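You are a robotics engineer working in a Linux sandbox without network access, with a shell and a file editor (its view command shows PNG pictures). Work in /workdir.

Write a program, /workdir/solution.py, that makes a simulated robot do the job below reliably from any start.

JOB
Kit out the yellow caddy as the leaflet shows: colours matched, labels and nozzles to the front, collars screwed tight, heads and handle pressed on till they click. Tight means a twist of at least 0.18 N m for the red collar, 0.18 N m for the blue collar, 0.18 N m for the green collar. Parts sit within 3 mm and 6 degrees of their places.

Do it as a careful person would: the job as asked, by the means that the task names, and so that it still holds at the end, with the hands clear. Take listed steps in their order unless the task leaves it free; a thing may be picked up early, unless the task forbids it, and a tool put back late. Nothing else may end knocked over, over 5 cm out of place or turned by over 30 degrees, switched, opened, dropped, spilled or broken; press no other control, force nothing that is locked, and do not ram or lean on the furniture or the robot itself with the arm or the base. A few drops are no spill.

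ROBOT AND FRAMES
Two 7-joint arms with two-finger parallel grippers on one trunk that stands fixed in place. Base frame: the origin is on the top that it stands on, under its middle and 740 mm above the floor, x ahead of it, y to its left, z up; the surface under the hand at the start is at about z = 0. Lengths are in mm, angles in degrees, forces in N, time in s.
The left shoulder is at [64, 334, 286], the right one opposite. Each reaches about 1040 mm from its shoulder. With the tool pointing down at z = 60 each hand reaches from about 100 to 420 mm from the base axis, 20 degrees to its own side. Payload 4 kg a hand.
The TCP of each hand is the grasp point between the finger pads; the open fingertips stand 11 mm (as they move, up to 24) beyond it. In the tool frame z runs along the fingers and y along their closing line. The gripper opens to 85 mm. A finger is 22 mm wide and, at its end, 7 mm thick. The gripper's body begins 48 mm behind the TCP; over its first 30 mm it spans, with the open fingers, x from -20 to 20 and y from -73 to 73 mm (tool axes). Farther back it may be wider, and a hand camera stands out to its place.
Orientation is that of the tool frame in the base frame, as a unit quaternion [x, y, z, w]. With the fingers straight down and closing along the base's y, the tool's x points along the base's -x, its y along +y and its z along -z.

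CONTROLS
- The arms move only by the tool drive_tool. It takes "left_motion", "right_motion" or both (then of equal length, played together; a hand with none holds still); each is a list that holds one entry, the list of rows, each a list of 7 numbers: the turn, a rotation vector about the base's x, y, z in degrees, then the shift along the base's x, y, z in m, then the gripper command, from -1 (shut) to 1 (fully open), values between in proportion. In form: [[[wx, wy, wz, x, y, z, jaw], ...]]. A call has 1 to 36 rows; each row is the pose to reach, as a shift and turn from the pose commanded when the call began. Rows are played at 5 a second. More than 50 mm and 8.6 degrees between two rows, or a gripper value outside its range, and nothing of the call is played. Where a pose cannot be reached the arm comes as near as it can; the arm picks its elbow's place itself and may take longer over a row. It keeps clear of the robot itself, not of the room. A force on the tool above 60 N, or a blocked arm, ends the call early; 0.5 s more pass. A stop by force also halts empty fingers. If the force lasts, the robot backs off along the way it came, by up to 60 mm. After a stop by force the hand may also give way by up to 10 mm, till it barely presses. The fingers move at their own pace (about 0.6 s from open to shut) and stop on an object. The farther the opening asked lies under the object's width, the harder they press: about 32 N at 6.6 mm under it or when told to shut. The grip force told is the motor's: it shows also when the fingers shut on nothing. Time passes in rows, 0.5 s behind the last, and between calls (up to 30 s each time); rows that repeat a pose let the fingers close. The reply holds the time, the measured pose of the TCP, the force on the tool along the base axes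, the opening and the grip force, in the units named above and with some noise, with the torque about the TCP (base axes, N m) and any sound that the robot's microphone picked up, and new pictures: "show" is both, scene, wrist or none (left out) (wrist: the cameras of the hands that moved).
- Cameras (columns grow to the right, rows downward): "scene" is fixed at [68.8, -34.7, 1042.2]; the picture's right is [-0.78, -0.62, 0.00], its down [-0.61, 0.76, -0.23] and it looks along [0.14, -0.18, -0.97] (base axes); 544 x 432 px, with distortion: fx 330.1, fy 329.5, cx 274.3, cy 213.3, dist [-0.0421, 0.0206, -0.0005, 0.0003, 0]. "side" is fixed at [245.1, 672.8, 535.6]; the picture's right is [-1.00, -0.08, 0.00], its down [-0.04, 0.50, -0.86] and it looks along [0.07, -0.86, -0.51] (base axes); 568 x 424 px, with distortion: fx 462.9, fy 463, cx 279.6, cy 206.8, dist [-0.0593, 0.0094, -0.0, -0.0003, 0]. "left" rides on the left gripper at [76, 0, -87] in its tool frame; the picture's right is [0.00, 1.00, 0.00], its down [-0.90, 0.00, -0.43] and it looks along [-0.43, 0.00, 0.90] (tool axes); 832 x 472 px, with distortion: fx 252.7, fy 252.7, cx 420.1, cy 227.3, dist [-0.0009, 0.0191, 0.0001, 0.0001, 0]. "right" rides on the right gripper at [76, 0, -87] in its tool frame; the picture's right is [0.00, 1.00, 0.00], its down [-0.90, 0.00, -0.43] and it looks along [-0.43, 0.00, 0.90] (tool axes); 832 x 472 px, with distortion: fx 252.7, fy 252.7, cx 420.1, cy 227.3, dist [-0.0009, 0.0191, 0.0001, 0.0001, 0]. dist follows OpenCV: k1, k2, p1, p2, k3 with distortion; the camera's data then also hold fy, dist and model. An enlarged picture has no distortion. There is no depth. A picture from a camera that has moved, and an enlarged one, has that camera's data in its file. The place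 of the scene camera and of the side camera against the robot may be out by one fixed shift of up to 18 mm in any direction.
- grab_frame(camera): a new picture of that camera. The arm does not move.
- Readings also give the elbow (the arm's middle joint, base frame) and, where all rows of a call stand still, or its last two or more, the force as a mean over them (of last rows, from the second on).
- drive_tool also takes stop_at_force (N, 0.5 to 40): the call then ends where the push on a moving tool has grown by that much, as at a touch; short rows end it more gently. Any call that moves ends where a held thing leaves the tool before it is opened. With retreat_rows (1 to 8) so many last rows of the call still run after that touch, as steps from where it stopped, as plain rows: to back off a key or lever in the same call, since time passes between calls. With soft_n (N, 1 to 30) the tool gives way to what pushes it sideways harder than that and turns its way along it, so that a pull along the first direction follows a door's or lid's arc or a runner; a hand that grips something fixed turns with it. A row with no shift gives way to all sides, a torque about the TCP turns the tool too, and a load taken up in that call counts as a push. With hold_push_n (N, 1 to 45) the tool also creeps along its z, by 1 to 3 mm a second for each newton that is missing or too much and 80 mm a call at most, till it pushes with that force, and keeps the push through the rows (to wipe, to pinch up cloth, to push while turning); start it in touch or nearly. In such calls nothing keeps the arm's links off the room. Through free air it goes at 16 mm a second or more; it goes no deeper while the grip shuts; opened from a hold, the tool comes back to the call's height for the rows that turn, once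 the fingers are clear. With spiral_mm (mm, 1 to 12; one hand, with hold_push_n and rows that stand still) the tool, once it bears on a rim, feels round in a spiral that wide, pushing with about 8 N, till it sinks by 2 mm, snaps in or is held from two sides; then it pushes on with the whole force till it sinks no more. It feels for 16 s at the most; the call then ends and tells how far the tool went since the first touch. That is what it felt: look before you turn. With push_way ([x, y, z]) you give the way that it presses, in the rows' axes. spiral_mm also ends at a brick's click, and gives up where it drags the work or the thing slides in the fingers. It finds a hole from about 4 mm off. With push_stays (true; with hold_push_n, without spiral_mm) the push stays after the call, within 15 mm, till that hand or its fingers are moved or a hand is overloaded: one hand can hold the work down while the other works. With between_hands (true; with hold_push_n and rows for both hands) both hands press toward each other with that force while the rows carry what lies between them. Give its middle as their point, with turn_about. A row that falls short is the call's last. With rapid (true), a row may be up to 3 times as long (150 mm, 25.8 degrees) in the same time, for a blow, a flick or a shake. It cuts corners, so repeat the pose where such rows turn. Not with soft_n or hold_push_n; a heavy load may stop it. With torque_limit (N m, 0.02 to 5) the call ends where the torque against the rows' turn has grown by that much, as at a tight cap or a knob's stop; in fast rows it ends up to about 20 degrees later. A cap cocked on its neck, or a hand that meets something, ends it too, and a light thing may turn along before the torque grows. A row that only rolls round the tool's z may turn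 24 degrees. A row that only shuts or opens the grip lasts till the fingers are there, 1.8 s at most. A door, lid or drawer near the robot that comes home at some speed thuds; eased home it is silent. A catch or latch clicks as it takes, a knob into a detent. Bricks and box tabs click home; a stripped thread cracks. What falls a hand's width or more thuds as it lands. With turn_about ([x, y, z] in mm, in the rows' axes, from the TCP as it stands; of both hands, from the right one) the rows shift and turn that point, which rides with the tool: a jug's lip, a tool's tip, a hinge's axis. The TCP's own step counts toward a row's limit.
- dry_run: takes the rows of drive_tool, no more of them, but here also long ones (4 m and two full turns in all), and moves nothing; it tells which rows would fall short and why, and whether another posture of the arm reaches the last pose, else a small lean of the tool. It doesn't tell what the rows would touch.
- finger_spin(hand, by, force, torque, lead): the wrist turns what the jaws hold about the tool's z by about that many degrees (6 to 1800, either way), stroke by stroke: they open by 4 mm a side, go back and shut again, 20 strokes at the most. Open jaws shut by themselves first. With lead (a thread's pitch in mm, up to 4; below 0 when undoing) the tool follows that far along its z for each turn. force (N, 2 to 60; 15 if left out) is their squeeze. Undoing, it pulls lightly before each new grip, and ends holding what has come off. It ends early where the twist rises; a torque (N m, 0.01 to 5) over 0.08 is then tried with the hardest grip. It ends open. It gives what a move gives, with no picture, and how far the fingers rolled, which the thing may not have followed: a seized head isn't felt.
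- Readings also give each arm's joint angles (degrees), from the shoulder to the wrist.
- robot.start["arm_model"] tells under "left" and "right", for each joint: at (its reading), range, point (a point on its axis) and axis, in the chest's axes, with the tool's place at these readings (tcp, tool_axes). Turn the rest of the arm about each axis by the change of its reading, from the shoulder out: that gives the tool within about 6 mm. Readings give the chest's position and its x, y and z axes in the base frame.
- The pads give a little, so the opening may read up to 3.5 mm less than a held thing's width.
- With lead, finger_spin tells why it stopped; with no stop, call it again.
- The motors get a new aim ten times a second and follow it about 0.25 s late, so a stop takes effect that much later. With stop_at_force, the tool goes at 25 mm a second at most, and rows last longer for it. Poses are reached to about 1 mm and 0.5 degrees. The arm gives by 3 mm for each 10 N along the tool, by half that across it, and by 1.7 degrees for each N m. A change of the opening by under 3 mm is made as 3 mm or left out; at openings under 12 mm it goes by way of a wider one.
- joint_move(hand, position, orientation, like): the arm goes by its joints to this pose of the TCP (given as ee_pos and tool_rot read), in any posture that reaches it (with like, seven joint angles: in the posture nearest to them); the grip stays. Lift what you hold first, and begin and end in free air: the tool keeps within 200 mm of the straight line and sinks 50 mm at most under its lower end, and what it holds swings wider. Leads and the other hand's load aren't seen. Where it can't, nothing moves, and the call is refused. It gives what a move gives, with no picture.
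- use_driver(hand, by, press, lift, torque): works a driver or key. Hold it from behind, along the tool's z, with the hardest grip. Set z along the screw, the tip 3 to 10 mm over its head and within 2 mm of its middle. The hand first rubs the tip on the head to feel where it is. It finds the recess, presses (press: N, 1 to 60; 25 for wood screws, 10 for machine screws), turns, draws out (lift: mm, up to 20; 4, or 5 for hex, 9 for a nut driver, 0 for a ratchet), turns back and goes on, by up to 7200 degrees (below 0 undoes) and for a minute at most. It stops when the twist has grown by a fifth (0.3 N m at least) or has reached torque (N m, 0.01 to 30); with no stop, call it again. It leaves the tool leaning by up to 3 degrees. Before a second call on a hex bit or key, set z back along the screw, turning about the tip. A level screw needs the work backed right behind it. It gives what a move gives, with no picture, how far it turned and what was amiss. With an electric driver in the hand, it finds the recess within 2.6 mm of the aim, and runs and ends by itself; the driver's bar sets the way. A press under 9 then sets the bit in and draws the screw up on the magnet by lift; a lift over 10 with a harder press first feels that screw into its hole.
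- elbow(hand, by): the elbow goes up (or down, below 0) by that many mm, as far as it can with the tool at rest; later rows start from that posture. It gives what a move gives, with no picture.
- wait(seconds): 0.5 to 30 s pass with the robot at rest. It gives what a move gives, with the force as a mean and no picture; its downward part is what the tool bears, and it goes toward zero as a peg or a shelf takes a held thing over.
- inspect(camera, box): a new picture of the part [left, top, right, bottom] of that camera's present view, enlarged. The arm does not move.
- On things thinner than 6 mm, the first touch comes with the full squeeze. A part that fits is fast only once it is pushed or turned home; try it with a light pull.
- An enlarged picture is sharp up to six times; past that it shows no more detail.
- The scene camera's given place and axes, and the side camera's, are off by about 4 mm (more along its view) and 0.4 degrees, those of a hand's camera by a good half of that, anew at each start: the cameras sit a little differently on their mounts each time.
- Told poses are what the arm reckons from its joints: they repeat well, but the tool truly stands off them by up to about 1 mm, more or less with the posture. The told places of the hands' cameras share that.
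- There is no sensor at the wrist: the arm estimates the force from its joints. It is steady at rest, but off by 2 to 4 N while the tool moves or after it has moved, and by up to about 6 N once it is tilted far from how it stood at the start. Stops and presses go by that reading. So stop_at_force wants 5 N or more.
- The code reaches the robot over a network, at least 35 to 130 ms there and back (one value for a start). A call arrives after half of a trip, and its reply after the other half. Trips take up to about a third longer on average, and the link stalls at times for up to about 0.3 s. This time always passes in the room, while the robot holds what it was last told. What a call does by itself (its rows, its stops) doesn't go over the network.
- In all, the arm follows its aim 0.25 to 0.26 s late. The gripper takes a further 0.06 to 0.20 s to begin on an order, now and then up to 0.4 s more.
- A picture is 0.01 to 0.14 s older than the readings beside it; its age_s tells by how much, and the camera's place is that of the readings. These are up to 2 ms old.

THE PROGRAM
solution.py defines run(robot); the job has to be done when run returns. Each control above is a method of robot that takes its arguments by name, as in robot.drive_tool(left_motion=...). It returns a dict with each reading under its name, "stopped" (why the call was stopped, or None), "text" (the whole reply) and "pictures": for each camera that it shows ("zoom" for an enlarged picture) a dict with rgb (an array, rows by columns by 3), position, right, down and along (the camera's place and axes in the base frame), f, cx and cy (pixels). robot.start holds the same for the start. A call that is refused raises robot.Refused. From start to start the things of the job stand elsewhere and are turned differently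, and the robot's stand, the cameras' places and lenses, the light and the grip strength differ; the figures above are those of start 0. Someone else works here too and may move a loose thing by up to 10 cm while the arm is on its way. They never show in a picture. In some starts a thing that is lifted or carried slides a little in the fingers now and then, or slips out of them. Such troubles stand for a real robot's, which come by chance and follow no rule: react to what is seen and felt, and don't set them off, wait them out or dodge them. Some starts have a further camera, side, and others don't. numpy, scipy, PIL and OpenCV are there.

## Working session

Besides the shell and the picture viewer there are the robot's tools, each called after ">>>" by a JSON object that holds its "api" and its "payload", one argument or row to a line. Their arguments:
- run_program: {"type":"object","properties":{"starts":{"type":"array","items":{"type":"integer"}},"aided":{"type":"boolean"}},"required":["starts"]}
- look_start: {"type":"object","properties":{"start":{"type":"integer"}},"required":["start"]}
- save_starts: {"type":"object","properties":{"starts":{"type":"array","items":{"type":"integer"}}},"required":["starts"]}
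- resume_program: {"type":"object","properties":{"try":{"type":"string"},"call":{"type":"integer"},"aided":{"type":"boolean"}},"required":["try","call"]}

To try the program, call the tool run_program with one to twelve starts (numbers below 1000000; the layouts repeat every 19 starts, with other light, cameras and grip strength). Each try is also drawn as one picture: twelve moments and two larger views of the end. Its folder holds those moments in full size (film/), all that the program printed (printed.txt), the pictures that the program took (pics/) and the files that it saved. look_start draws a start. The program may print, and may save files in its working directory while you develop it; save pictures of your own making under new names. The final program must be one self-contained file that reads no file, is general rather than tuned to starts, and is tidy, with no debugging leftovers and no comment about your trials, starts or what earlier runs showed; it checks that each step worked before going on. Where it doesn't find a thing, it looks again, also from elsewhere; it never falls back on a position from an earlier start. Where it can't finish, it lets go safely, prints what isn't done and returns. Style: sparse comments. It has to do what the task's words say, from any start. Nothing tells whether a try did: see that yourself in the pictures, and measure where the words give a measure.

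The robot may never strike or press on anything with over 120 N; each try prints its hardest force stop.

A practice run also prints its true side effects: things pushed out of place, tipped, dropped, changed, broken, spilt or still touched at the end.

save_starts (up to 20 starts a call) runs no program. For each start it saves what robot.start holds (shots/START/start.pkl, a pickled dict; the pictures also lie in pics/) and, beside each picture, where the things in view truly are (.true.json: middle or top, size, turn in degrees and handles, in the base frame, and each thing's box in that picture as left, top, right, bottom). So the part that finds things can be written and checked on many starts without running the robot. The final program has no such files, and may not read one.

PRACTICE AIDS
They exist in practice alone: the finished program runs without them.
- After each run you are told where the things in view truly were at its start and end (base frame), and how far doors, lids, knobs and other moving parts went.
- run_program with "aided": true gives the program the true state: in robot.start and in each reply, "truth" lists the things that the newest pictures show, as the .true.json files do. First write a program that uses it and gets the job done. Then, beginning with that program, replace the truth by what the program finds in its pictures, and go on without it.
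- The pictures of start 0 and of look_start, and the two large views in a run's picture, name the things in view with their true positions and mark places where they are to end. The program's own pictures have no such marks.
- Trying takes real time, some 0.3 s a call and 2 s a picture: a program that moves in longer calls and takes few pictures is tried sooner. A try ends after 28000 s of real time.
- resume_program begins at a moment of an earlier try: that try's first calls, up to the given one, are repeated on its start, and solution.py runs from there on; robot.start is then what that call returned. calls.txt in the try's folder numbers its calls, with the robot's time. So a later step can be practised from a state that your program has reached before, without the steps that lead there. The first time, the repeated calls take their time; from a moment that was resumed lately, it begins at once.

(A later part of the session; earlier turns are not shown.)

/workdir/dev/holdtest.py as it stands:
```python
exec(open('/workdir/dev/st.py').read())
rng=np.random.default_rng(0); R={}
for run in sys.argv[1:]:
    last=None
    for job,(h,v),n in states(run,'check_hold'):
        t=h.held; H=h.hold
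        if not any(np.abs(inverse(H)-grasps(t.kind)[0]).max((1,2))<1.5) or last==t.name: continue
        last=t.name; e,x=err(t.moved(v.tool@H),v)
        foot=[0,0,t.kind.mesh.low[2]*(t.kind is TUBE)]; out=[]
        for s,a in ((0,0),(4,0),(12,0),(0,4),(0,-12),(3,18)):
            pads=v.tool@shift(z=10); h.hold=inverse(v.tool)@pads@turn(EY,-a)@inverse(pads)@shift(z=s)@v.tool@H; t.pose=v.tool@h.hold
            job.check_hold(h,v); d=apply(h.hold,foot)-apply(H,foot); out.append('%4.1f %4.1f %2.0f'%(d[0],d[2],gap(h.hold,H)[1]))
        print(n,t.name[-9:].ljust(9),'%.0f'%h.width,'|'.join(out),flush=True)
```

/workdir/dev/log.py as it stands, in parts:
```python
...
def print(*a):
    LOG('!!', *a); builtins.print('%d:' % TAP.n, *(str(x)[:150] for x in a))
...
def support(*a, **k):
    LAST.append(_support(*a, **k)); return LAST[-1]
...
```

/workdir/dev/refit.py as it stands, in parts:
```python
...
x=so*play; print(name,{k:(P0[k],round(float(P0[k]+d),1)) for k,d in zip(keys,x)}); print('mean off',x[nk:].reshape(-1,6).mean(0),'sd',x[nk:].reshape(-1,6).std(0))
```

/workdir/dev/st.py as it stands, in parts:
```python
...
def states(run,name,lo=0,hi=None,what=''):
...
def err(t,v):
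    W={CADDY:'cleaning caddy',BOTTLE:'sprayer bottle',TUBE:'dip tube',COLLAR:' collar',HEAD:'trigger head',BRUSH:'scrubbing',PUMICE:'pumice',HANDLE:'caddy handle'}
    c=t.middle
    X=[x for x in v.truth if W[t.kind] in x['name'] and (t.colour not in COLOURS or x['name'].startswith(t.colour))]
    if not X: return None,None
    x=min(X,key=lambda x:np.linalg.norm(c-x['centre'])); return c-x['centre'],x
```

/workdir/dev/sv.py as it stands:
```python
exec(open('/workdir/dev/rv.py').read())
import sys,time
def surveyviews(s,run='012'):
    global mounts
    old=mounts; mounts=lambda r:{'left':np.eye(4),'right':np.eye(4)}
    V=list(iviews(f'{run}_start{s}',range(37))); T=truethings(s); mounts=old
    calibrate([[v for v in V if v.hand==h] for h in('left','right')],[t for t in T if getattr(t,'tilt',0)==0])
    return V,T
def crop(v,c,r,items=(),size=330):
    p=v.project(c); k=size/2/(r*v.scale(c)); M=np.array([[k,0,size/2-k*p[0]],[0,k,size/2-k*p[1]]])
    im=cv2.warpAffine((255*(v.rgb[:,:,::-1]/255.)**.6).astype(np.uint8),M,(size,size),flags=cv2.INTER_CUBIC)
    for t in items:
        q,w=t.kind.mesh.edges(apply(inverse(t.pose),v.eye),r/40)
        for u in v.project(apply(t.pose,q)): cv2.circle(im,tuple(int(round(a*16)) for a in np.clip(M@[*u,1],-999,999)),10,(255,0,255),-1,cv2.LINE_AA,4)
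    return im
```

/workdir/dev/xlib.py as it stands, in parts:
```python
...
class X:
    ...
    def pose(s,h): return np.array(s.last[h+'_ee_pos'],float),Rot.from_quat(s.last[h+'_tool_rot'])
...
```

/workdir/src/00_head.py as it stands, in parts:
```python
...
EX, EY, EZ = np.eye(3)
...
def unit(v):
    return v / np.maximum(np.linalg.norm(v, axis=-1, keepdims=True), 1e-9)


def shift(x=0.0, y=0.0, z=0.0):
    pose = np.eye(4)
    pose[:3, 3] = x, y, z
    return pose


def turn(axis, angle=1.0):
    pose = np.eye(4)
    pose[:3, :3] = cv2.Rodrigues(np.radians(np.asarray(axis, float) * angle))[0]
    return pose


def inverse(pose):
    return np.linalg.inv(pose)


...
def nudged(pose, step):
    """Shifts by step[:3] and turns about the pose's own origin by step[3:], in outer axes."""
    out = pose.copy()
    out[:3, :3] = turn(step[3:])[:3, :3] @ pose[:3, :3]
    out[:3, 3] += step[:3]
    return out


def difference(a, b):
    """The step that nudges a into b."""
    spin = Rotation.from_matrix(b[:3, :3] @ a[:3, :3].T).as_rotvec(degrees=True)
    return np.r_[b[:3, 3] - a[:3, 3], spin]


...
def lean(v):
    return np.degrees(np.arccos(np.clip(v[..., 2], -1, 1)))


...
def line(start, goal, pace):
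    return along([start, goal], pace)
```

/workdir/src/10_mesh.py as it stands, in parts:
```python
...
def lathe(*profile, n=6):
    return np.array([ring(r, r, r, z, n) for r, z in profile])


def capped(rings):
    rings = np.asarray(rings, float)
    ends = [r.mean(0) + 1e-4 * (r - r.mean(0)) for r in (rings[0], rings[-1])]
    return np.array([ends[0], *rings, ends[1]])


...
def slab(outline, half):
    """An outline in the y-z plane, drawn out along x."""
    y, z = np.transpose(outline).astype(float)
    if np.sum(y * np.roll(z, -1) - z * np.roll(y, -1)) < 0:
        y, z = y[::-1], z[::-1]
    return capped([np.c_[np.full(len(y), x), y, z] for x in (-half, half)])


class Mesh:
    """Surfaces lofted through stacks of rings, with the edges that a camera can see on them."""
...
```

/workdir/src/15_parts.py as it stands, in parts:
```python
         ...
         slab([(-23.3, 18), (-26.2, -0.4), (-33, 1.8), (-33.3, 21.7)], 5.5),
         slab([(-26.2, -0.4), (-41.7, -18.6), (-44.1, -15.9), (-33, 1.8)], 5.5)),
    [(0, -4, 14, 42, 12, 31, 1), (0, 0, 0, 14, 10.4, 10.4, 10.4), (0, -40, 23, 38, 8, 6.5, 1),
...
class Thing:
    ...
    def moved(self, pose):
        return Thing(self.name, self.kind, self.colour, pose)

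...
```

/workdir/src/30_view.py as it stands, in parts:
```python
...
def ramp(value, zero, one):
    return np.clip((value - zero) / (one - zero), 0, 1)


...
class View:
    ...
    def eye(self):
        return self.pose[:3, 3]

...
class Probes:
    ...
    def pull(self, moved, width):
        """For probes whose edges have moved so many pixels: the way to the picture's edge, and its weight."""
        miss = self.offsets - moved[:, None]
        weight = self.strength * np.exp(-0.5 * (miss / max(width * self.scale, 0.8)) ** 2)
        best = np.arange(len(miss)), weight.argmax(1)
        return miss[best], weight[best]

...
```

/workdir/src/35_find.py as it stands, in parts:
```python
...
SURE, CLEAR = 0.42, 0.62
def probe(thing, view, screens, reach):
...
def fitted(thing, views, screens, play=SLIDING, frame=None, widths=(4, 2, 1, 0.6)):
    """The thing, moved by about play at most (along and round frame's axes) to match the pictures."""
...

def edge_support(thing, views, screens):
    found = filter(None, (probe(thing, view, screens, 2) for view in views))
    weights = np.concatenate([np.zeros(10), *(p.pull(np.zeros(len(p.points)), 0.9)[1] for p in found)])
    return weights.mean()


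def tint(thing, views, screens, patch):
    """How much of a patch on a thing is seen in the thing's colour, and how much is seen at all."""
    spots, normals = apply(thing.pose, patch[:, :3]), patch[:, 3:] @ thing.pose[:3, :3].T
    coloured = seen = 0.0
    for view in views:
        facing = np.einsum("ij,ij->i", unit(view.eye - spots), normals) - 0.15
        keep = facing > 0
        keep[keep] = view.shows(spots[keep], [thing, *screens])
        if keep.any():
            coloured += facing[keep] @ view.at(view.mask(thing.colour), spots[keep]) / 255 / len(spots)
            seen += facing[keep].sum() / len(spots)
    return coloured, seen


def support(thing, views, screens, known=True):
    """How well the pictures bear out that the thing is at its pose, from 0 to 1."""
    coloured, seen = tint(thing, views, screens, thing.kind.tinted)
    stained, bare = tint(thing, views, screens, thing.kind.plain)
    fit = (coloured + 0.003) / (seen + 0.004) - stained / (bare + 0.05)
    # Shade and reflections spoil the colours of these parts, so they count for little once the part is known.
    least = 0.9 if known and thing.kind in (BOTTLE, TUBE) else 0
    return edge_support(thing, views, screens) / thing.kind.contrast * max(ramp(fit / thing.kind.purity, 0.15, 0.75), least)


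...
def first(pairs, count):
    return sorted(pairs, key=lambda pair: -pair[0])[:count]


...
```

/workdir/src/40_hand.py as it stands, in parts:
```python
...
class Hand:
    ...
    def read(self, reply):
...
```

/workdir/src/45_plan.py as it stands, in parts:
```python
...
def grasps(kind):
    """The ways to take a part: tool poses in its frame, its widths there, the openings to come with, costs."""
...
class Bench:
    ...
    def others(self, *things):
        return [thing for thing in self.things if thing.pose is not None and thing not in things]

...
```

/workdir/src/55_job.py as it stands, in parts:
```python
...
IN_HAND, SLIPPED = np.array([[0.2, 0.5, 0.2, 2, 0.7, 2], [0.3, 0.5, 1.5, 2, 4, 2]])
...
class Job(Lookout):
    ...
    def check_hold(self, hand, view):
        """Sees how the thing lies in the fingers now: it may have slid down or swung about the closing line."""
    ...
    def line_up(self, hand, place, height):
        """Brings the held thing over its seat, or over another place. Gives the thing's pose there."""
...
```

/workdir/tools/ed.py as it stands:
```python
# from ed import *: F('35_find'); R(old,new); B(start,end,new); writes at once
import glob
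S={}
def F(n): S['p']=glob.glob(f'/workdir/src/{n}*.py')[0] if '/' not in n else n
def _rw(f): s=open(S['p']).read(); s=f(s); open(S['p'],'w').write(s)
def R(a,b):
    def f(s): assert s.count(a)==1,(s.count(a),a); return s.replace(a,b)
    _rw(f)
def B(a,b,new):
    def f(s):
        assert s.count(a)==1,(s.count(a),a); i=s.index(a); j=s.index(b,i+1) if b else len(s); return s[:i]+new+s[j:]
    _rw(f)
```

```bash
cd /workdir && cat dev/refit.py | cut -c1-260; cat dev/tru.py | cut -c1-220; sed -n 50,60p dev/shape.py
```

```text
exec(open('/workdir/dev/rv.py').read())
import sys
from types import SimpleNamespace as NS
M={
'BOTTLE':(dict(h=26.9,r=8.6,z0=1.5,b0=88.3,b1=96.5,s=101.5,n0=13.3,nz=122,n1=13,top=140,ni=11),
 lambda p:Mesh(capped([*[ring(p.h,p.h,p.r,z) for z in (p.z0,p.b0,p.b1,p.s)],*lathe((p.n0,p.nz),(p.n1,p.top),(p.ni,p.top),(p.ni,90))]),lines=(p.b0,p.b1))),
'TUBE':(dict(a=2.8,z0=-128,z1=-32,b=8.5,z2=-23,f=13,f1=3,s=6,s1=28.5,t=4.7,t1=30),
 lambda p:Mesh(capped(lathe((p.a,p.z0),(p.a,p.z1),(p.b,p.z2),(p.b,0),(p.f,0),(p.f,p.f1),(p.s,p.f1),(p.s,p.s1),(p.t,p.t1),n=4)),lines=(p.t1,))),
'COLLAR':(dict(a=7,top=21.3,z0=0,o=17.8),
 lambda p:Mesh(lathe((p.a,p.top),(14.5,19),(14.5,p.z0),(p.o,p.z0),(p.o,p.top),(p.a,p.top)),lines=(p.top,))),
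'HEAD':(dict(y0=19.6,z0=14,y1=26.3,z1=22.2,y2=18,z2=37.4,y3=.2,z3=42.5,y4=-34.7,z4=39,z5=22.2,y6=-11.3,hw=11.5,r=10.4,ny=-46.1,n0=23.9,n1=37.4,nw=7.6,tw=5.5),
 lambda p:Mesh(slab([(p.y0,p.z0),(p.y1,p.z1),(p.y2,p.z2),(p.y3,p.z3),(p.y4,p.z4),(p.y4,p.z5),(p.y6,p.z0)],p.hw),
         lathe((7, 8), (7, 0), (p.r, 0), (p.r, 14), n=4),slab([(p.ny,p.n0),(p.ny,p.n1),(p.y4-.1,p.n1),(p.y4-.1,p.n0)],p.nw),
         slab([(-23.3, 18), (-26.2, -0.4), (-33, 1.8), (-33.3, 21.7)],p.tw),slab([(-26.2, -0.4), (-41.7, -18.6), (-44.1, -15.9), (-33, 1.8)],p.tw))),
'BRUSH':(dict(a=18.4,z0=0,z1=22.5,b=18.8,z2=30.8,c=7.4,z3=38.4,d=9.8,z4=110.4,e=6,z5=117.8),
 lambda p:Mesh(capped(lathe((p.a,p.z0),(p.a,p.z1),(p.b,p.z1+.1),(p.b,p.z2),(p.c,p.z3),(p.d,p.z4),(p.e,p.z5),n=5)))),
'PUMICE':(dict(x=27.4,y=12.8,r=4,e=2,z1=2.5,z2=72.3,z3=75),
 lambda p:Mesh(capped([ring(p.x-e,p.y-e,p.r-e,z,2) for e,z in((p.e,0),(0,p.z1),(0,p.z2),(p.e,p.z3))]))),
'HANDLE':(dict(x=10.6,y=6,z0=0,a=9.7,b=10.6,r=7,l=49.5,m=46,e=3,z=223.4),
 lambda p:Mesh(block(p.x,p.y,p.z0,212.8,1,1),capped([ring(p.a-e,p.b-e,p.r-e,x,3) for x,e in((-p.l,p.e),(-p.m,0),(p.m,0),(p.l,p.e))])[...,[2,0,1]]+[0,0,p.z])),
'CADDY':(dict(x=135,y=75,z=7.5,fr=-38,h=31.8,r=6.5,t=43,w=4.1,ch=2.5,c=24.8,ct=44,br=42,sx=15.4,sy=11.3,sr=5,st=56.5,px=32.7,py=18.4,pt=45,pr=5.5,pitch=92,fl=12,ri=1.5),
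 lambda p:Mesh(block(p.x,p.y,0,p.z,2,2),*[pk(p,k*p.pitch,p.fr,p.h,p.h,p.r,p.t) for k in(-1,0,1)],pk(p,-p.pitch,p.br,p.c,p.c,p.c,p.ct,6),pk(p,0,p.br,p.sx,p.sy,p.sr,p.st),pk(p,p.pitch,p.br,p.px,p.py,p.pr,p.pt),lines=[t-p.ch for t in(p.t,p.ct,p.st,p.pt)]))}
def pk(p,x,y,hx,hy,r,top,n=3):
    return capped([ring(hx-i,hy-i,max(r-i,.5),z,n) for i,z in((0,8),(0,top),(p.w,top-p.ch),(p.w,p.fl))])[1:]+[x,y,0]
name=sys.argv[1]; K=globals()[name]; P0,make=M[name]; keys=list(P0); J=[]
for run in sys.argv[2:]:
    for v in iviews(run):
        if v.n>400: break
        T=true(v)
        for t in T:
            if t.kind is K and (t.tilt==0 or (K is HEAD and t.tilt==3 and t.pose[2,3]<60)):
                o=[x for x in T if x is not t]; sc=float(v.scale(t.middle)); pr=probe(t,v,o,2)
                if pr and len(pr.points)>60 and sc>2: v.masks={}; J.append((sc*np.random.rand(),v,t,o))
        J=sorted(J,key=lambda j:-j[0])[:36]
print(len(J),[j[1].n for j in J])
play=np.r_[np.full(len(keys),1.),np.tile([.5,.5,.4,.3,.3,.5],len(J))]; so=np.zeros(len(play)); nk=len(keys)
for wd in (1.5,1,.7,.5,.35,.3):
    x=so*play; P={k:P0[k]+d for k,d in zip(keys,x)}; mesh=make(NS(**P)); alts=[make(NS(**{**P,k:P[k]+.005})) for k in keys]; rows=[]
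    for i,(_,v,t,o) in enumerate(J):
        fr=shift(*t.middle); pose=nudged(fr,x[nk+6*i:nk+6*i+6])@inverse(fr)@t.pose
        eye=apply(inverse(pose),v.eye); n,f=mesh.marks(eye,np.sqrt(mesh.radius)/4); pts=lambda m:m.ends[n,0]+f[:,None]*(m.ends[n,1]-m.ends[n,0])
        ok=~mesh.hides(eye,pts(mesh))&v.shows(apply(pose,pts(mesh)),o); n,f=n[ok],f[ok]; X=apply(pose,pts(mesh))
        pr=Probes(v,X,unit(mesh.ends[n,1]-mesh.ends[n,0])@pose[:3,:3].T,3*wd); Jac=np.zeros((len(X),len(play)))
        Jac[:,:nk]=np.stack([np.einsum('ij,ij->i',apply(pose,pts(m))-X,pr.slope)/.005 for m in alts],1); Jac[:,nk+6*i:nk+6*i+6]=pr.jacobian(fr)
        rows.append((pr,Jac*play))
    so+=solve(rows,so,wd)
x=so*play; print(name,{k:(P0[k],round(float(P0[k]+d),1)) for k,d in zip(keys,x)}); print('mean off',x[nk:].reshape(-1,6).mean(0),'sd',x[nk:].reshape(-1,6).std(0))
def truepose(t):
    n=t['name']; c=np.array(t['centre']); z0=t['foot_top_z'][0]
    K={'caddy':CADDY,'bottle':BOTTLE,'tube':TUBE,'collar':COLLAR,'head':HEAD,'brush':BRUSH,'block':PUMICE,'handle':HANDLE}.get(n.split()[-1])
    if K is None or not any(w in n for w in('cleaning','sprayer','dip','collar','trigger','scrub','pumice','caddy handle')): return None
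    R=turn(EZ,t['yaw'])
    if K is HEAD and t['tilt']<10: R=R@turn(EX,3.7 if t['tilt']==3 else 0)
    colour={CADDY:'yellow',BRUSH:'orange',PUMICE:'speckled',TUBE:'white',HANDLE:'dark'}.get(K) or n.replace('-',' ').split()[0]
    P=shift(*c)@R@shift(*-K.mesh.middle)
    if t['tilt']==0: P[2,3]=z0-(K.mesh.low[2] if K is not BOTTLE else 0)
    th=Thing(n,K,colour); th.pose=P; th.tilt=t['tilt']; return th
def truethings(s):
    import sys; sys.path.insert(0,'/workdir/tools'); import dump,os; os.chdir('/workdir')
    T=[x for x in map(truepose,dump.truth(s%19)) if x]
    h=[t for t in T if t.kind is HANDLE][0]; r=h.pose@shift(-30,-108,0); r[2,3]=0
    return T+[Thing('rack',RACK,'dark',r)]
    print('score',np.array(sc).T,'mount',mount); print({k:round(float(P[k]),2) for k in free})
    return P,mount
def rect(v,pose,xr,yr,s=8,g=0.6,step=10):
    xs=np.arange(xr[0],xr[1],1/s); ys=np.arange(yr[1],yr[0],-1/s); X,Y=np.meshgrid(xs,ys)
    im=sample(v.rgb,v.project(apply(pose,np.dstack([X,Y,0*X]))))[:,:,::-1].astype(float)
    im=(255*np.clip(im/np.percentile(im,99.5),0,1)**g).astype(np.uint8).copy()
    for x in range(-(-xr[0]//step)*step,xr[1],step):
        cv2.putText(im,str(x),(int((x-xr[0])*s)-8,12),0,0.4,(255,0,255),1)
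        for y in range(-(-yr[0]//step)*step,yr[1],step):
            cv2.drawMarker(im,(int((x-xr[0])*s),int((yr[1]-y)*s)),(255,0,255),0,5)
            cv2.putText(im,str(y),(0,int((yr[1]-y)*s)+4),0,0.4,(255,0,255),1)
```

```bash
cd /workdir && export OMP_NUM_THREADS=1 OPENBLAS_NUM_THREADS=1; cp -r src /tmp/src_015; cat > dev/errs.py <<'E'
# errs.py what runs... : replays confirm/inspect/check_hold states for things named what, prints errors
exec(open('/workdir/dev/st.py').read())
R={}
for run in sys.argv[2:]:
    for name in ('confirm','inspect','check_hold'):
        for job,a,n in states(run,name,0,9999,sys.argv[1]):
            t=a[0].held if name=='check_hold' else a[0]; V=[a[1]] if name=='check_hold' else a[1]
            if sys.argv[1] not in t.name: continue
            if name=='check_hold' and not any(np.abs(inverse(a[0].hold)-grasps(t.kind)[0]).max((1,2))<1.5): continue
            ok=getattr(job,name)(*a); e,x=err(t,V[-1])
            if ok is False or e is None: continue
            key=name+(' lying' if x['tilt']>30 else '')
            R.setdefault(key,[]).append([*(e@t.pose[:3,:3]),lean(t.pose[:3,2])-x['tilt'],support(t,V,[] if name=='check_hold' else job.bench.others(t))])
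for k,r in R.items(): r=np.array(r); print(k.ljust(17),len(r),'med',np.median(r,0),'sd',r.std(0),'max',np.abs(r[:,:4]).max(0),'min %.2f'%r[:,4].min())
E
time python3 dev/errs.py head 015_start38 015_start41 015_start53 014_start15 014_start0 &
python3 - <<'E'
import sys; sys.path.insert(0,'tools')
from ed import *
F('dev/refit.py')
B("'HEAD':(","'BRUSH':","""'HEAD':(dict(y0=19,z0=15,y1=26,z1=21,y2=17,z2=36.6,y3=0,z3=41.4,y4=-35.5,z4=37.8,z5=23,y6=-11,hw=12,r=10.5,ny=-46.1,n0=23.7,n1=37.4,nw=7.6,tw=5.5,b=1.5,nb=1.2),
 lambda p:Mesh(bslab([(p.y0,p.z0),(p.y1,p.z1),(p.y2,p.z2),(p.y3,p.z3),(p.y4,p.z4),(p.y4,p.z5),(p.y6,p.z0)],p.hw,p.b),
         lathe((7, 8), (7, 0), (p.r, 0), (p.r, 15), n=4),bslab([(p.ny,p.n0),(p.ny,p.n1),(p.y4-.1,p.n1),(p.y4-.1,p.n0)],p.nw,p.nb),
         slab([(-23.3, 18), (-26.2, -0.4), (-33, 1.8), (-33.3, 21.7)],p.tw),slab([(-26.2, -0.4), (-41.7, -18.6), (-44.1, -15.9), (-33, 1.8)],p.tw))),
""")
R("def pk(","""def bslab(outline, half, bevel):
    y, z = np.transpose(outline).astype(float)
    outline = np.c_[y, z][::int(np.sign(np.sum(y * np.roll(z, -1) - z * np.roll(y, -1))))]
    inner = outline + bevel * unit(np.roll(outline, -1, 0) - np.roll(outline, 1, 0))[:, ::-1] * [-1, 1]
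    return capped([np.insert(points, 0, x, 1) for x, points in ((-half, inner), (bevel - half, outline), (half - bevel, outline), (half, inner))])
def pk(""")
E
time python3 dev/refit.py HEAD 015_start38 015_start41 015_start53; wait
```

```text
36 [166, 320, 203, 218, 291, 270, 270, 312, 296, 55, 285, 236, 256, 285, 355, 304, 371, 196, 166, 265, 337, 172, 49, 159, 270, 210, 377, 371, 256, 345, 49, 174, 48, 395, 256, 393]
HEAD {'y0': (19, 20.2), 'z0': (15, 13.9), 'y1': (26, 26.2), 'z1': (21, 22.1), 'y2': (17, 18.4), 'z2': (36.6, 37.4), 'y3': (0, -0.3), 'z3': (41.4, 42.6), 'y4': (-35.5, -34.7), 'z4': (37.8, 38.5), 'z5': (23, 21.4), 'y6': (-11, -10.9), 'hw': (12, 11.8), 'r': (10.5, 10.5), 'ny': (-46.1, -46.2), 'n0': (23.7, 23.1), 'n1': (37.4, 36.8), 'nw': (7.6, 7.9), 'tw': (5.5, 5.7), 'b': (1.5, 1.2), 'nb': (1.2, 1.5)}
mean off [-0.24 -0.25  0.08  0.    0.03 -0.08] sd [0.56 0.66 0.4  0.13 0.15 0.2 ]
confirm           14 med [0.13 0.24 0.01 0.71 0.85] sd [0.6  0.6  0.81 0.4  0.08] max [1.2  1.08 2.66 0.74] min 0.56
confirm lying     28 med [-1.91  0.07  0.24  0.26  0.74] sd [1.78 0.39 0.98 3.64 0.03] max [ 4.29  0.83  2.13 11.8 ] min 0.66
inspect           16 med [ 0.29 -0.75 -1.78  0.09  0.8 ] sd [0.61 0.89 0.87 0.72 0.07] max [1.86 2.45 2.66 1.79] min 0.62
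check_hold        23 med [-0.1  -0.19  0.68 -1.18  0.72] sd [ 1.73  3.72  1.51 10.79  0.04] max [ 4.01  8.68  4.57 24.9 ] min 0.61
check_hold lying  6 med [-1.05  0.16  0.17 -0.14  0.73] sd [1.31 0.65 0.83 1.91 0.09] max [3.1  1.05 1.42 4.22] min 0.55
real	0m6.461s
user	0m6.079s
sys	0m0.327s

real	0m13.030s
user	0m12.515s
sys	0m0.494s
```

```bash
cd /workdir && export OMP_NUM_THREADS=1 OPENBLAS_NUM_THREADS=1; PYTHONPATH=tools python3 - <<'E'
from ed import *
F('10')
B("def slab(","class Mesh",'''def slab(outline, half, bevel=0.0):
    """An outline in the y-z plane, drawn out along x."""
    y, z = np.transpose(outline).astype(float)
    outer = np.c_[y, z][::int(np.sign(np.sum(y * np.roll(z, -1) - z * np.roll(y, -1))))]
    inner = outer + bevel * unit(np.roll(outer, -1, 0) - np.roll(outer, 1, 0))[:, ::-1] * [-1, 1]
    layers = {-half: inner, bevel - half: outer, half - bevel: outer, half: inner}
    return capped([np.insert(points, 0, x, 1) for x, points in layers.items()])


''')
F('15')
R("slab([(19, 15), (26, 21), (17, 36.6), (0, 41.4), (-35.5, 37.8), (-35.5, 23), (-11, 15)], 11.9)","slab([(20.2, 14), (26.2, 22), (18.4, 37.4), (-0.3, 42.6), (-34.7, 38.5), (-34.7, 21.4), (-11, 14)], 11.8, 1.2)")
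R("slab([(-46.1, 23.7), (-46.1, 37.4), (-35.6, 37.4), (-35.6, 23.7)], 7.6)","slab([(-46.2, 23.1), (-46.2, 36.8), (-34.8, 36.8), (-34.8, 23.1)], 7.9, 1.5)")
R("p[:, 1] > -35.55","p[:, 1] > -34.75")
E
python3 dev/errs.py head 015_start38 015_start41 015_start53 014_start15 014_start0
```

```text
confirm           14 med [0.13 0.18 0.61 0.71 0.85] sd [0.55 0.71 0.98 1.08 0.1 ] max [1.09 1.43 3.3  4.49] min 0.47
confirm lying     28 med [-0.55 -0.18  0.27 -1.54  0.79] sd [1.68 0.37 0.99 3.42 0.03] max [ 4.28  0.87  2.75 11.8 ] min 0.72
inspect           16 med [ 0.29 -0.5  -0.56  0.06  0.82] sd [0.6  0.79 0.71 0.68 0.04] max [1.79 2.22 1.46 1.73] min 0.71
check_hold        23 med [-0.06 -0.26  0.76 -1.35  0.76] sd [1.23 3.38 1.49 9.21 0.05] max [ 3.51  8.7   4.41 24.98] min 0.66
check_hold lying  6 med [-0.11  0.21  0.34 -0.18  0.8 ] sd [1.33 0.59 0.58 0.68 0.04] max [2.99 0.87 0.82 1.45] min 0.73
```

```bash
cd /workdir && export OMP_NUM_THREADS=1 OPENBLAS_NUM_THREADS=1; PYTHONPATH=tools python3 - <<'E'
from ed import *
F('55')
B("    def check_hold(","    def line_up(",'''    def check_hold(self, hand, view):
        """Sees how the thing lies in the fingers now: it may have slid down or swung about the closing line."""
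        thing, pads, taken = hand.held, view.tool @ shift(z=10), view.tool @ self.first_hold
        ups = unit(np.array([EZ, taken[:3, :3] @ self.origin[2, :3]]) @ pads[:3, :3] * [1, 0, 1])

        def tried(slide, tilt, play):
            guess = thing.moved(pads @ shift(*slide) @ turn(EY, tilt) @ inverse(pads) @ taken)
            match = fitted(guess, [view], [], play, pads, (2, 1.2, 0.7, 0.4))
            change = difference(np.eye(4), inverse(pads) @ match.pose @ inverse(taken) @ pads)
            odds = 1 if play is IN_HAND else 0.92 - abs(change[4]) / 150 - max((ups @ change[:3]).min(), 0) / 15
            return odds * support(match, [view], []), match

        slides = [-length * up for up in ups[:1 + (ups[0] @ ups[1] < 0.9)] for length in (0, 4, 8, 12, 17)]
        slips = [tried(slide, tilt, SLIPPED) for slide in slides for tilt in (0, -8, 8, -16, 16, -26, 26)]
        score, match = first([tried(slides[0], 0, IN_HAND), *slips], 1)[0]
        if score > 0.8 * SURE:
            hand.hold, thing.pose = inverse(view.tool) @ match.pose, match.pose

''')
R("self.origin = None","self.origin = self.first_hold = None")
R("""                    hand.held, hand.hold, self.origin = thing, nudged(np.eye(4), error) @ inverse(local), thing.pose
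""","""                    hand.held, hand.hold = thing, nudged(np.eye(4), error) @ inverse(local)
                    self.origin, self.first_hold = thing.pose, hand.hold
""")
F('dev/st.py')
R("job.T=T","job.T=T; job.first_hold=s.get('first_hold',next((h.hold for h in job.hands if h.held),None))")
F('dev/log.py')
R("origin=getattr(j, 'origin', None),","origin=getattr(j, 'origin', None), first_hold=getattr(j, 'first_hold', None),")
F('dev/holdtest.py')
R("job.check_hold(h,v);","job.first_hold=h.hold; job.check_hold(h,v);")
E
python3 dev/errs.py head 015_start38 015_start41 015_start53 014_start15 014_start0 | grep check & python3 dev/holdtest.py 015_start41 015_start53 014_start0; wait
```

```text
48 en bottle 54  0.4  0.1  0| 0.4 -0.7  0| 0.5 -1.6  0| 0.2  0.0  0| 0.4  0.2  0| 0.4 -0.5  0
68 ed bottle 54 -0.1  0.2  0|-0.1  0.9  0|-0.1  0.9  0|-0.4  0.2  0|-0.1  1.0  0|-0.1  0.9  0
87 ue bottle 54 -0.1 -0.1  0|-5.4 -1.2  4|-0.9 -0.2  1|-1.2  0.2  1| 0.8 -0.5  0|-2.1 -0.1  1
112  dip tube 12 -0.3  0.1  0|-0.4  0.3  0|-0.4  0.6  0|-6.7 -0.1  3|-0.3  0.8  0|-0.5  0.3  0
131  dip tube 12 -0.5  0.1  0| 1.8 -4.0  1| 1.9 -11.9  1|-4.1 -0.0  2|-0.7  0.2  1|-0.8  0.3  1
151  dip tube 12 -0.9 -0.1  0|-0.8  1.2  0|-0.9 -0.2  0|-6.4 -0.2  3|-1.0 -0.2  0|-1.0 -0.3  0
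172 en collar 36 -0.2 -0.0  0|-1.5  1.5  0|-1.4  1.4  0|-0.7 -0.0  2|-1.0  1.0  0|-0.9  0.8  0
192 ed collar 36  0.1  0.1  1|-0.8  1.1  0|-1.0  1.5  1|-0.5  0.2  1|-0.5  0.9  1|-0.7  1.0  0
210 ue collar 37  0.5  0.2  5| 0.3  0.7  5| 0.3  0.7  5|-1.5 -0.2  5| 0.6  0.7  5|-7.7 -1.3 22
276 blue head 24 -1.1  2.0  3|-1.2  2.2  3|-1.2  2.2  3|-1.0  2.0  3|-1.0  2.0  3|-1.6  2.6  3
311 red head  24 -0.1  0.2  1|-1.5  1.6  2|-2.9  2.9  3|-1.1  1.3  2|-0.7  0.9  2|-8.3 -2.9 18
check_hold        23 med [-0.08 -0.36  0.47 -1.17  0.79] sd [0.92 2.92 1.5  8.34 0.06] max [ 2.03  8.7   4.41 24.98] min 0.66
check_hold lying  6 med [-0.11  0.01 -0.08 -0.45  0.8 ] sd [0.77 0.56 0.57 0.84 0.03] max [1.47 0.87 0.82 1.66] min 0.74
344 reen head 74 -2.0  2.4  3|-1.8  2.0  2|-1.7  2.1  2|-1.5 -0.6  4|-3.1  3.2  3|-13.7  0.4 19
389 ice block 55  0.1  0.3  0| 0.0  1.2  1|-0.5 -12.3  2| 0.1  0.6  0| 0.1  0.6  0|-15.7 -3.1 19
409 brush     19 -0.6 -0.1  0|-0.6 -0.0  0|-0.7  0.0  0|-0.9 -0.2  0|-0.6 -0.2  0|-0.6 -0.4  0
429 handle    20  0.6 -0.0  0| 0.4  1.3  0| 0.6  0.2  0| 5.9  0.1  2| 5.9  0.1  2| 0.6  0.2  0
48 ed bottle 54 -0.2  0.1  0|-0.2  0.0  0|-0.2  0.3  0|-0.4  0.1  0|-0.2  0.3  0|-0.2  0.1  0
83 ue bottle 54 -0.1  4.7  0|-0.1  4.7  0|-0.1  4.8  0|-0.1  4.5  0|-0.1  4.5  0|-0.1  4.6  0
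120 en bottle 54 -0.0  0.2  0|-0.0  0.6  0|-0.0  0.9  0|-0.2  0.2  1|-0.0  0.9  0| 0.0  0.4  0
143  dip tube 12  0.0  4.3  0|-0.1  3.7  0| 0.0  4.3  0|-0.0  4.3  0|-0.0  4.3  0|-0.1  3.6  0
161  dip tube 12 -0.8  0.1  0|-1.0  0.7  0|-1.0  0.7  0|-5.6 -0.0  2|-1.0  0.9  0|-1.1  0.5  0
180  dip tube 12 -0.6  0.1  0|-0.7  0.4  0|-0.2 -1.3  0|-6.2  0.7  2|-0.5  0.2  0|-2.9  0.7  1
203 en collar 35 -0.0  0.0  1|-0.9  1.2  1|-1.1  1.4  1|-1.2 -0.1  4|-0.7  1.0  1|-0.9  1.2  1
226 ed collar 36  0.3  0.2  1|-0.9  1.7  0|-0.3  1.1  1|-0.3  0.4  1|-0.1  0.7  1|-0.7  1.5  0
245 ue collar 35  0.3  0.2  1|-0.6  1.3  0| 0.1  0.6  1|-0.3  0.3  2| 0.1  0.6  1|-0.5  1.2  0
292 reen head 24  1.7  2.7  4| 1.1  3.2  4|-0.3  4.7  3| 1.5  2.8  4| 1.5  2.8  4|-8.0 -3.0 18
320 red head  24 -0.0  0.0  0|-0.4  2.4  2|-1.5  2.3  0|-2.0 -0.1  4| 0.5  3.5  4|-7.8 -4.0 18
371 blue head 74  0.1  0.6  1| 0.2  0.6  1|-0.0  0.7  1| 0.3  1.6  3|-0.0  0.7  1| 0.2  1.5  2
56 ue bottle 54 -0.2 -0.1  0|-0.4 -3.4  1|-0.2 -0.7  0|-0.4 -0.2  0|-0.2  0.0  0|-0.2 -0.6  0
77 en bottle 54  0.2 -0.1  0| 0.3 -0.8  0| 0.3 -0.8  0| 0.0 -0.2  0| 0.2  0.5  0| 0.3 -0.7  0
99 ed bottle 54 -0.0 -0.1  0|-0.0 -0.5  0|-0.0 -0.5  0|-0.2 -0.1  0|-0.1  0.2  0|-0.0 -0.4  0
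125  dip tube 12 -0.2 -0.0  0|-0.2 -0.4  0|-0.2 -0.4  0|-5.3 -0.2  2|-0.4 -0.1  0|-0.2 -0.3  0
143  dip tube 12 -0.2 -0.1  0|-0.2 -0.2  0|-0.2 -0.2  0|-3.9 -0.1  2|-0.2 -0.2  0|-0.2 -0.3  0
161  dip tube 12 -0.3 -0.1  0| 3.2 -3.8  1|-0.3 -0.3  0|-4.2 -0.2  2|-0.4 -0.3  0|-0.5 -0.6  0
186  dip tube 12  0.5  0.0  0| 0.6 -0.7  0| 0.3 -12.1  0| 0.5  0.1  0| 0.5  0.1  0| 0.7 -0.5  1
226  dip tube 12 -0.2  0.1  0|-2.0  2.3  1|-2.1  2.4  1|-1.9  2.6  1|-1.9  2.6  1|-2.4  2.0  1
251 en collar 36 -0.0 -0.1  0| 0.4 -0.6  0| 0.2 -0.4  0|-0.3  0.2  1| 0.1 -0.3  0| 0.5 -0.8  0
270 ed collar 35 -0.2 -0.1  0|-0.2 -0.1  0|-0.2 -0.2  0|-1.5 -0.5  4|-0.0 -0.0  1|-7.3 -2.6 22
289 ue collar 35 -0.2  0.0  0|-0.3  0.2  0|-0.3  0.2  0|-0.9 -0.0  3|-0.2  0.2  1|-0.8  1.0  1
333 en collar 36  0.2  0.1  1|-0.2  0.2  0| 0.1 -0.2  0|-0.7  0.2  3|-0.1  0.6  1|-0.2  0.3  0
352 blue head 71  2.2  0.6  4| 1.6  2.1  4| 1.7  1.8  4| 1.8  1.8  4| 1.8  2.0  4| 1.6  2.0  4
392 red head  24  0.0 -0.0  0|-1.8  1.6  1|-1.9  1.7  1|-0.6  0.7  0|-0.6  0.7  0|-8.0 -4.0 18
428 blue head 24 -3.7  2.5  5|-3.6  2.2  5|-3.7  2.3  5|-3.7  2.3  5|-3.7  2.3  5|-3.6  2.2  5
459 reen head 75 -2.0  1.4  9|-1.8  1.2  9|-1.4  0.7  9|-1.8  1.2  9|-1.7  1.1  9|-1.9  1.3  9
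```

```bash
cd /workdir && export OMP_NUM_THREADS=1 OPENBLAS_NUM_THREADS=1; cat > /tmp/t.py <<'E'
exec(open('/workdir/dev/st.py').read())
def ws(t,v,wd=0.7):
    p=probe(t,v,[],2)
    if not p: return 0
    w=p.pull(np.zeros(len(p.points)),wd)[1]; s=np.linalg.norm(p.slope@v.tool[:3,[0,2]],axis=1)/p.scale
    return w@s/(s.sum()+2)
for run in sys.argv[1:]:
    last=None
    for job,(h,v),n in states(run,'check_hold'):
        t=h.held; H=h.hold
        if not any(np.abs(inverse(H)-grasps(t.kind)[0]).max((1,2))<1.5) or last==t.name: continue
        last=t.name; e,x=err(t.moved(v.tool@H),v); out=[]
        for s,a in ((0,0),(4,0),(12,0),(0,4),(0,-12),(3,18)):
            pads=v.tool@shift(z=10); g=t.moved(pads@turn(EY,-a)@inverse(pads)@shift(z=s)@v.tool@H)
            m=fitted(g,[v],[],IN_HAND,pads,(2,1.2,.7,.4)); out.append('%.2f'%ws(m,v))
        print(n,t.name[-6:].ljust(6),'%.0f'%h.width,*out,(e@v.tool[:3,:3]).round(1),x['tilt'],flush=True)
E
python3 /tmp/t.py 015_start41 015_start53 014_start0 015_start38 014_start15 | sort -k2,3
```

```text
389  block 55 0.77 0.60 0.76 0.66 0.55 0.68 [-1.2  0.9  0.5] 0
104 bottle 54 0.58 0.32 0.36 0.47 0.26 0.55 [-0.2 -0.2 -8.1] 1
120 bottle 54 0.93 0.65 0.31 0.93 0.53 0.39 [-0.4 -0.4 -1.5] 0
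47 bottle 54 0.92 0.62 0.32 0.92 0.46 0.31 [-0.3 -0.  -0.4] 0
48 bottle 54 0.87 0.47 0.32 0.87 0.47 0.33 [-1.5  1.1 -0.5] 0
48 bottle 54 0.95 0.45 0.31 0.95 0.58 0.28 [-0.3 -0.7 -1.6] 0
56 bottle 54 0.92 0.84 0.37 0.92 0.33 0.52 [-0.1  0.1 -1.7] 1
58 bottle 54 0.90 0.63 0.33 0.90 0.55 0.64 [-0.3 -0.2 -1.3] 0
68 bottle 54 0.88 0.58 0.36 0.87 0.55 0.34 [-0.6  0.1 -0.7] 0
74 bottle 54 0.85 0.57 0.31 0.85 0.52 0.43 [-0.3 -0.4 -0.9] 0
77 bottle 54 0.89 0.74 0.30 0.89 0.37 0.53 [-0.7 -0.1 -0.8] 0
81 bottle 54 0.89 0.60 0.27 0.89 0.54 0.62 [-0.6  0.1 -1.2] 0
83 bottle 54 0.49 0.57 0.35 0.48 0.50 0.57 [ 0.6  0.2 -5.4] 0
87 bottle 54 0.90 0.82 0.38 0.89 0.42 0.53 [-0.2  0.4 -1. ] 0
94 bottle 54 0.89 0.65 0.39 0.88 0.47 0.37 [-0.3  0.  -1.2] 0
99 bottle 54 0.90 0.76 0.29 0.90 0.41 0.50 [-0.5 -0.4 -1.2] 0
409 brush  19 0.79 0.54 0.40 0.77 0.41 0.36 [ 0.5  0.3 -0.6] 0
179 collar 35 0.83 0.52 0.29 0.81 0.49 0.32 [-0.3  0.   0.4] 1
195 collar 35 0.91 0.63 0.48 0.83 0.51 0.69 [-0.6 -0.2 -0.2] 0
203 collar 35 0.80 0.51 0.34 0.73 0.40 0.32 [ 1.4 -0.4  0.1] 0
214 collar 35 0.85 0.60 0.26 0.83 0.49 0.27 [-0.5  0.4 -0.6] 0
218 collar 35 0.91 0.27 0.34 0.80 0.40 0.34 [-0.3 -0.5  0.3] 1
245 collar 35 0.89 0.21 0.33 0.77 0.42 0.33 [ 0.8 -0.5 -0.5] 0
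267 collar 35 0.94 0.22 0.07 0.93 0.56 0.28 [-1.2 -0.8  0.6] 0
270 collar 35 0.92 0.68 0.49 0.80 0.50 0.68 [0.1 0.3 0.6] 1
289 collar 35 0.80 0.58 0.20 0.77 0.31 0.22 [ 0.3  0.4 -0.6] 0
172 collar 36 0.90 0.41 0.43 0.82 0.48 0.23 [0.5 0.1 0. ] 1
192 collar 36 0.94 0.18 0.32 0.86 0.44 0.36 [ 0.5  0.6 -0.4] 0
200 collar 36 0.94 0.11 0.22 0.89 0.40 0.32 [ 0.  -0.5  0.3] 0
226 collar 36 0.92 0.26 0.27 0.82 0.44 0.33 [ 0.  -0.5 -0.2] 0
251 collar 36 0.92 0.41 0.22 0.90 0.58 0.34 [-0.7  0.3 -0.1] 0
333 collar 36 0.83 0.51 0.27 0.76 0.52 0.28 [-0.2  0.1 -0.2] 0
210 collar 37 0.94 0.62 0.48 0.86 0.52 0.62 [-0.3  1.4  0.2] 6
294 d head 24 0.87 0.23 0.15 0.79 0.30 0.48 [0.8 0.4 0.3] 1
311 d head 24 0.81 0.26 0.18 0.78 0.25 0.80 [-0.8  0.5 -0.7] 1
320 d head 24 0.79 0.22 0.14 0.75 0.33 0.76 [-0.2 -0.5 -0.2] 1
336 d head 24 0.49 0.23 0.23 0.77 0.18 0.81 [-2.2 -0.2 -2.2] 3
392 d head 24 0.88 0.27 0.18 0.72 0.27 0.79 [ 0.2 -0.3 -0.9] 1
276 e head 24 0.69 0.26 0.11 0.47 0.25 0.74 [-0.3  1.4 -0.6] 1
298 e head 67 0.30 0.26 0.35 0.30 0.29 0.28 [ -3.8   0.  -10. ] 17
329 e head 74 0.78 0.57 0.27 0.78 0.44 0.42 [ 0.6 -0.7  0.5] 89
352 e head 71 0.72 0.34 0.37 0.59 0.51 0.31 [-0.5  0.3 -2.2] 5
371 e head 74 0.79 0.46 0.30 0.77 0.46 0.46 [ 0.6 -0.1 -0.8] 89
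428 e head 24 0.53 0.48 0.47 0.58 0.36 0.23 [ 0.3  0.1 -2.4] 1
429 handle 20 0.75 0.46 0.39 0.68 0.50 0.25 [ 0.9  0.4 -0.3] 0
266 n head 24 0.84 0.20 0.15 0.77 0.32 0.62 [ 0.1  0.6 -0.5] 1
292 n head 24 0.65 0.22 0.07 0.75 0.46 0.76 [-1.4 -0.  -3.2] 4
344 n head 74 0.73 0.53 0.58 0.81 0.35 0.51 [ 1.3 -0.6 -2. ] 1
379 n head 76 0.70 0.58 0.30 0.65 0.46 0.39 [-0.4 -2.5 -1.9] 92
459 n head 75 0.68 0.30 0.23 0.66 0.47 0.41 [ 1.3 -0.4 -3.3] 90
112 p tube 12 0.46 0.29 0.18 0.40 0.12 0.25 [-1.   1.4  0.2] 0
117 p tube 12 0.51 0.24 0.17 0.44 0.20 0.23 [ 0.4 -0.1  0.3] 0
125 p tube 12 0.52 0.31 0.17 0.47 0.23 0.28 [-0.6 -0.4  0. ] 0
131 p tube 12 0.49 0.34 0.44 0.46 0.21 0.29 [-0.5  1.2 -0.1] 1
132 p tube 12 0.54 0.28 0.24 0.42 0.26 0.29 [-1.2 -1.3 -0.3] 0
136 p tube 12 0.59 0.41 0.31 0.47 0.31 0.31 [-0.  -0.4 -0.5] 0
143 p tube 12 0.32 0.19 0.15 0.24 0.36 0.28 [-0.2  0.5 -4.4] 0
143 p tube 12 0.56 0.35 0.23 0.52 0.29 0.36 [ 0.2 -0.3 -0.3] 0
150 p tube 12 0.33 0.24 0.17 0.22 0.38 0.30 [-0.2 -0.4 -4. ] 0
151 p tube 12 0.57 0.31 0.33 0.49 0.21 0.39 [-0.5  1.  -0.2] 0
157 p tube 12 0.63 0.29 0.27 0.45 0.20 0.36 [-0.1  0.4  0.3] 0
161 p tube 12 0.55 0.41 0.25 0.52 0.29 0.32 [ 0.4  0.2 -0.7] 0
161 p tube 12 0.55 0.46 0.40 0.46 0.20 0.28 [-0.1 -0.5 -0.1] 0
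169 p tube 12 0.36 0.27 0.17 0.35 0.32 0.25 [-2.4 -0.7  0. ] 0
180 p tube 12 0.53 0.32 0.18 0.50 0.30 0.30 [ 0.4  1.  -0.2] 1
186 p tube 12 0.44 0.31 0.41 0.36 0.35 0.29 [  3.1  -0.5 -10.7] 1
226 p tube 12 0.37 0.33 0.24 0.27 0.28 0.18 [ 1.3 -0.1 -3.5] 0
```

```bash
cd /workdir && export OMP_NUM_THREADS=1 OPENBLAS_NUM_THREADS=1; PYTHONPATH=tools python3 - <<'E'
from ed import *
F('35')
B("def edge_support(","def tint(",'''def edge_support(thing, views, screens, ways=np.eye(3)):
    """The share of the thing's edges that show. Each counts by how much it moves when the thing goes those ways."""
    shown, total = 0.0, 3.0 * len(ways)
    for probes in filter(None, (probe(thing, view, screens, 2) for view in views)):
        counts = np.linalg.norm(probes.slope @ ways.T, axis=1) / np.linalg.norm(probes.slope, axis=1)
        shown, total = shown + counts @ probes.pull(0 * counts, 0.85)[1], total + counts.sum()
    return shown / total


''')
R("def support(thing, views, screens, known=True):","def support(thing, views, screens, known=True, ways=np.eye(3)):")
R("    return edge_support(thing, views, screens) / thing.kind.contrast * max(ramp(fit / thing.kind.purity, 0.15, 0.75), least)",
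"""    colour = max(ramp(fit / thing.kind.purity, 0.15, 0.75), least)
    return colour * edge_support(thing, views, screens, ways) / thing.kind.contrast""")
F('55')
R("return odds * support(match, [view], []), match","return odds * support(match, [view], [], ways=pads[:3, ::2].T), match")
R("(0, -8, 8, -16, 16, -26, 26)","(0, -4, 4, -9, 9, -16, 16, -26, 26)")
R("0.92 - abs(change[4]) / 150","0.87 - abs(change[4]) / 200")
F('15')
R("(-33, 1.8)], 5.5)),","(-33, 1.8)], 5.5), lines=(37.4,)),")
E
(python3 dev/holdtest.py 015_start41 015_start53 014_start15 & python3 dev/holdtest.py 015_start38 014_start0; wait) | sed 's/|/ | /g' | awk '{m=0; for(i=4;i<=NF;i++){ if($i ~ /\./ && ($i>1.9||$i<-1.9)) m=1}; if(m) print}' | sed 's/ | /|/g'
```

```text
87 ue bottle 54 -0.1 -0.1  0|-5.4 -1.2  4|-0.9 -0.2  1|-1.2  0.2  1| 0.7 -0.5  0|-2.0 -0.0  1
104 ed bottle 54  0.8  6.9  0| 0.8  6.9  0| 0.9  7.1  0| 0.8  6.9  0| 0.9  7.1  0| 0.8  6.9  0
112  dip tube 12 -0.3  0.1  0|-0.3  1.1  0|-0.4  0.6  0|-6.7 -0.1  3|-0.2  1.1  0|-45.4  1.0 18
132  dip tube 12  1.4  0.3  0| 0.9  0.8  0| 1.0  1.2  0| 1.0  1.1  0| 1.0  1.1  0|-71.4 -7.4 30
131  dip tube 12 -0.5  0.1  0|-0.7  0.5  0|-0.6  0.2  1|-4.1 -0.0  2|-0.7  0.2  1|-0.7  0.1  1
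150  dip tube 12  0.2  3.8  0| 0.4  4.0  0| 0.4  4.1  0| 0.2  3.8  0| 0.2  3.8  0| 0.4  3.8  0
169  dip tube 12  1.3  1.5  0| 1.2  0.8  0| 1.2  0.6  0| 1.3  1.5  0| 1.4  1.5  0|-41.7  3.1 17
195 ed collar 35  0.0  0.1  0|-0.1  0.4  0|-0.1  0.4  0|-1.3 -0.2  4|-0.0  0.5  1|-8.2 -1.5 23
210 ue collar 37  0.5  0.2  5| 0.3  0.7  5| 0.3  0.7  5|-1.5 -0.2  5| 0.4  0.7  5|-7.7 -1.3 22
298 blue head 67  2.6 12.4 15| 2.7 12.2 15| 3.1 11.3 15| 2.5 12.5 15| 2.3 13.3 14| 2.8 11.6 15
311 red head  24 -0.0  0.1  1| 1.6 -1.3  1| 2.0 -1.8  1|-0.3  0.4  1|-0.1  0.3  1|-24.3 -0.9 58
336 red head  24  1.9  1.4  4| 2.5  0.8  4| 2.8  0.6  4| 1.9  1.4  4| 3.0  0.5  4| 2.6  0.8  4
344 reen head 74 -0.3  0.3  2|-1.9  2.3  2|-1.8  2.0  2|-1.5 -0.4  4|-3.1  3.4  2|-2.4  2.3  2
389 ice block 55  0.1  0.3  0|-0.1  1.3  1|-0.5 -12.3  2| 0.1  0.6  0| 0.1  0.7  0|-15.7 -3.1 19
56 ue bottle 54 -0.2 -0.1  0|-0.4 -3.4  1|-0.2 -0.7  0|-0.4 -0.2  0|-0.2 -0.0  0|-0.2 -0.6  0
77 en bottle 54  0.2 -0.1  0| 0.3 -3.4  1| 0.3 -0.8  0| 0.0 -0.2  0| 0.2  0.5  0| 0.3 -0.7  0
99 ed bottle 54 -0.0 -0.1  0| 0.1 -3.4  1|-0.0 -0.5  0|-0.2 -0.1  0|-0.0  0.1  0|-0.0 -0.4  0
83 ue bottle 54 -0.1  4.7  0|-0.1  4.7  0|-0.2  5.5  0|-0.1  4.7  0|-0.2  4.9  0|-0.1  4.3  0
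125  dip tube 12 -0.2 -0.0  0|-0.2 -0.4  0|-0.2 -0.4  0|-5.3 -0.2  2|-0.3  0.5  0|-0.2 -0.3  0
143  dip tube 12 -0.2 -0.1  0|-0.2 -0.2  0|-0.2 -0.2  0|-3.9 -0.1  2|-0.2 -0.2  0|-0.2 -0.3  0
143  dip tube 12 -0.0  4.3  0| 0.0  4.3  0| 0.0  4.3  0|-0.0  4.3  0|-0.0  4.3  0|-45.6  5.8 18
161  dip tube 12 -0.3 -0.1  0|-0.3 -0.3  0|-0.3 -0.3  0|-4.2 -0.2  2|-0.4  0.4  0|-0.4 -0.6  0
161  dip tube 12 -0.8  0.1  0|-1.0  1.2  0|-0.9  1.9  0|-5.6 -0.0  2|-1.0  0.9  0|-67.9 -19.9 28
186  dip tube 12  0.5  0.0  0|13.2  0.9  5| 0.9 -1.0  0|-61.6 -1.7 25|13.3  1.1  5|-56.6 -0.9 23
180  dip tube 12 -0.6  0.1  0|-0.5  0.3  0|-0.3 -0.5  0|-6.2  0.7  2| 0.1  1.2  0|-0.7  0.4  0
226  dip tube 12 -1.8  3.0  0|-1.8  2.9  0|-1.8  3.7  0|-1.8  2.7  1|-1.9  2.5  1|-2.4  2.0  1
270 ed collar 35 -0.2 -0.1  0|-0.2  0.0  0|-0.2 -0.1  0|-1.5 -0.5  4|-0.0 -0.0  1|-7.4 -2.9 23
292 reen head 24  2.8  1.4  5| 2.4  1.9  5| 2.3  1.8  5| 2.8  1.4  5| 2.7  1.6  5| 2.1  2.2  5
320 red head  24  0.0 -0.0  0| 0.1  1.3  1|-0.2  2.5  2| 0.3  0.3  1| 0.5  3.2  4|-20.9 -2.4 53
352 blue head 71  2.2  0.6  4| 1.8  1.9  4| 1.7  2.0  4| 1.8  1.8  4| 1.8  1.9  4| 1.4  2.2  4
428 blue head 24 -3.6  2.2  5|-3.6  2.2  5|-3.3  1.9  5|-3.6  2.4  5| 2.0  1.1  4|-3.6  2.2  5
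117  dip tube 12 -0.7 -0.0  0|-0.6  0.5  0|-0.7  0.8  0|-5.1 -0.1  2|-0.8  0.5  0|-0.6  0.6  0
266 reen head 24  0.0  0.0  0| 1.8 -1.6  1| 2.2 -2.1  1|-0.9  0.4  2|-0.1  0.2  1|-23.4 -2.0 58
294 red head  24 -0.2  0.0  1| 0.7 -0.9  0| 1.0 -1.3  1|-1.0  0.3  2| 2.2  1.3  5| 0.9 -1.1  1
```

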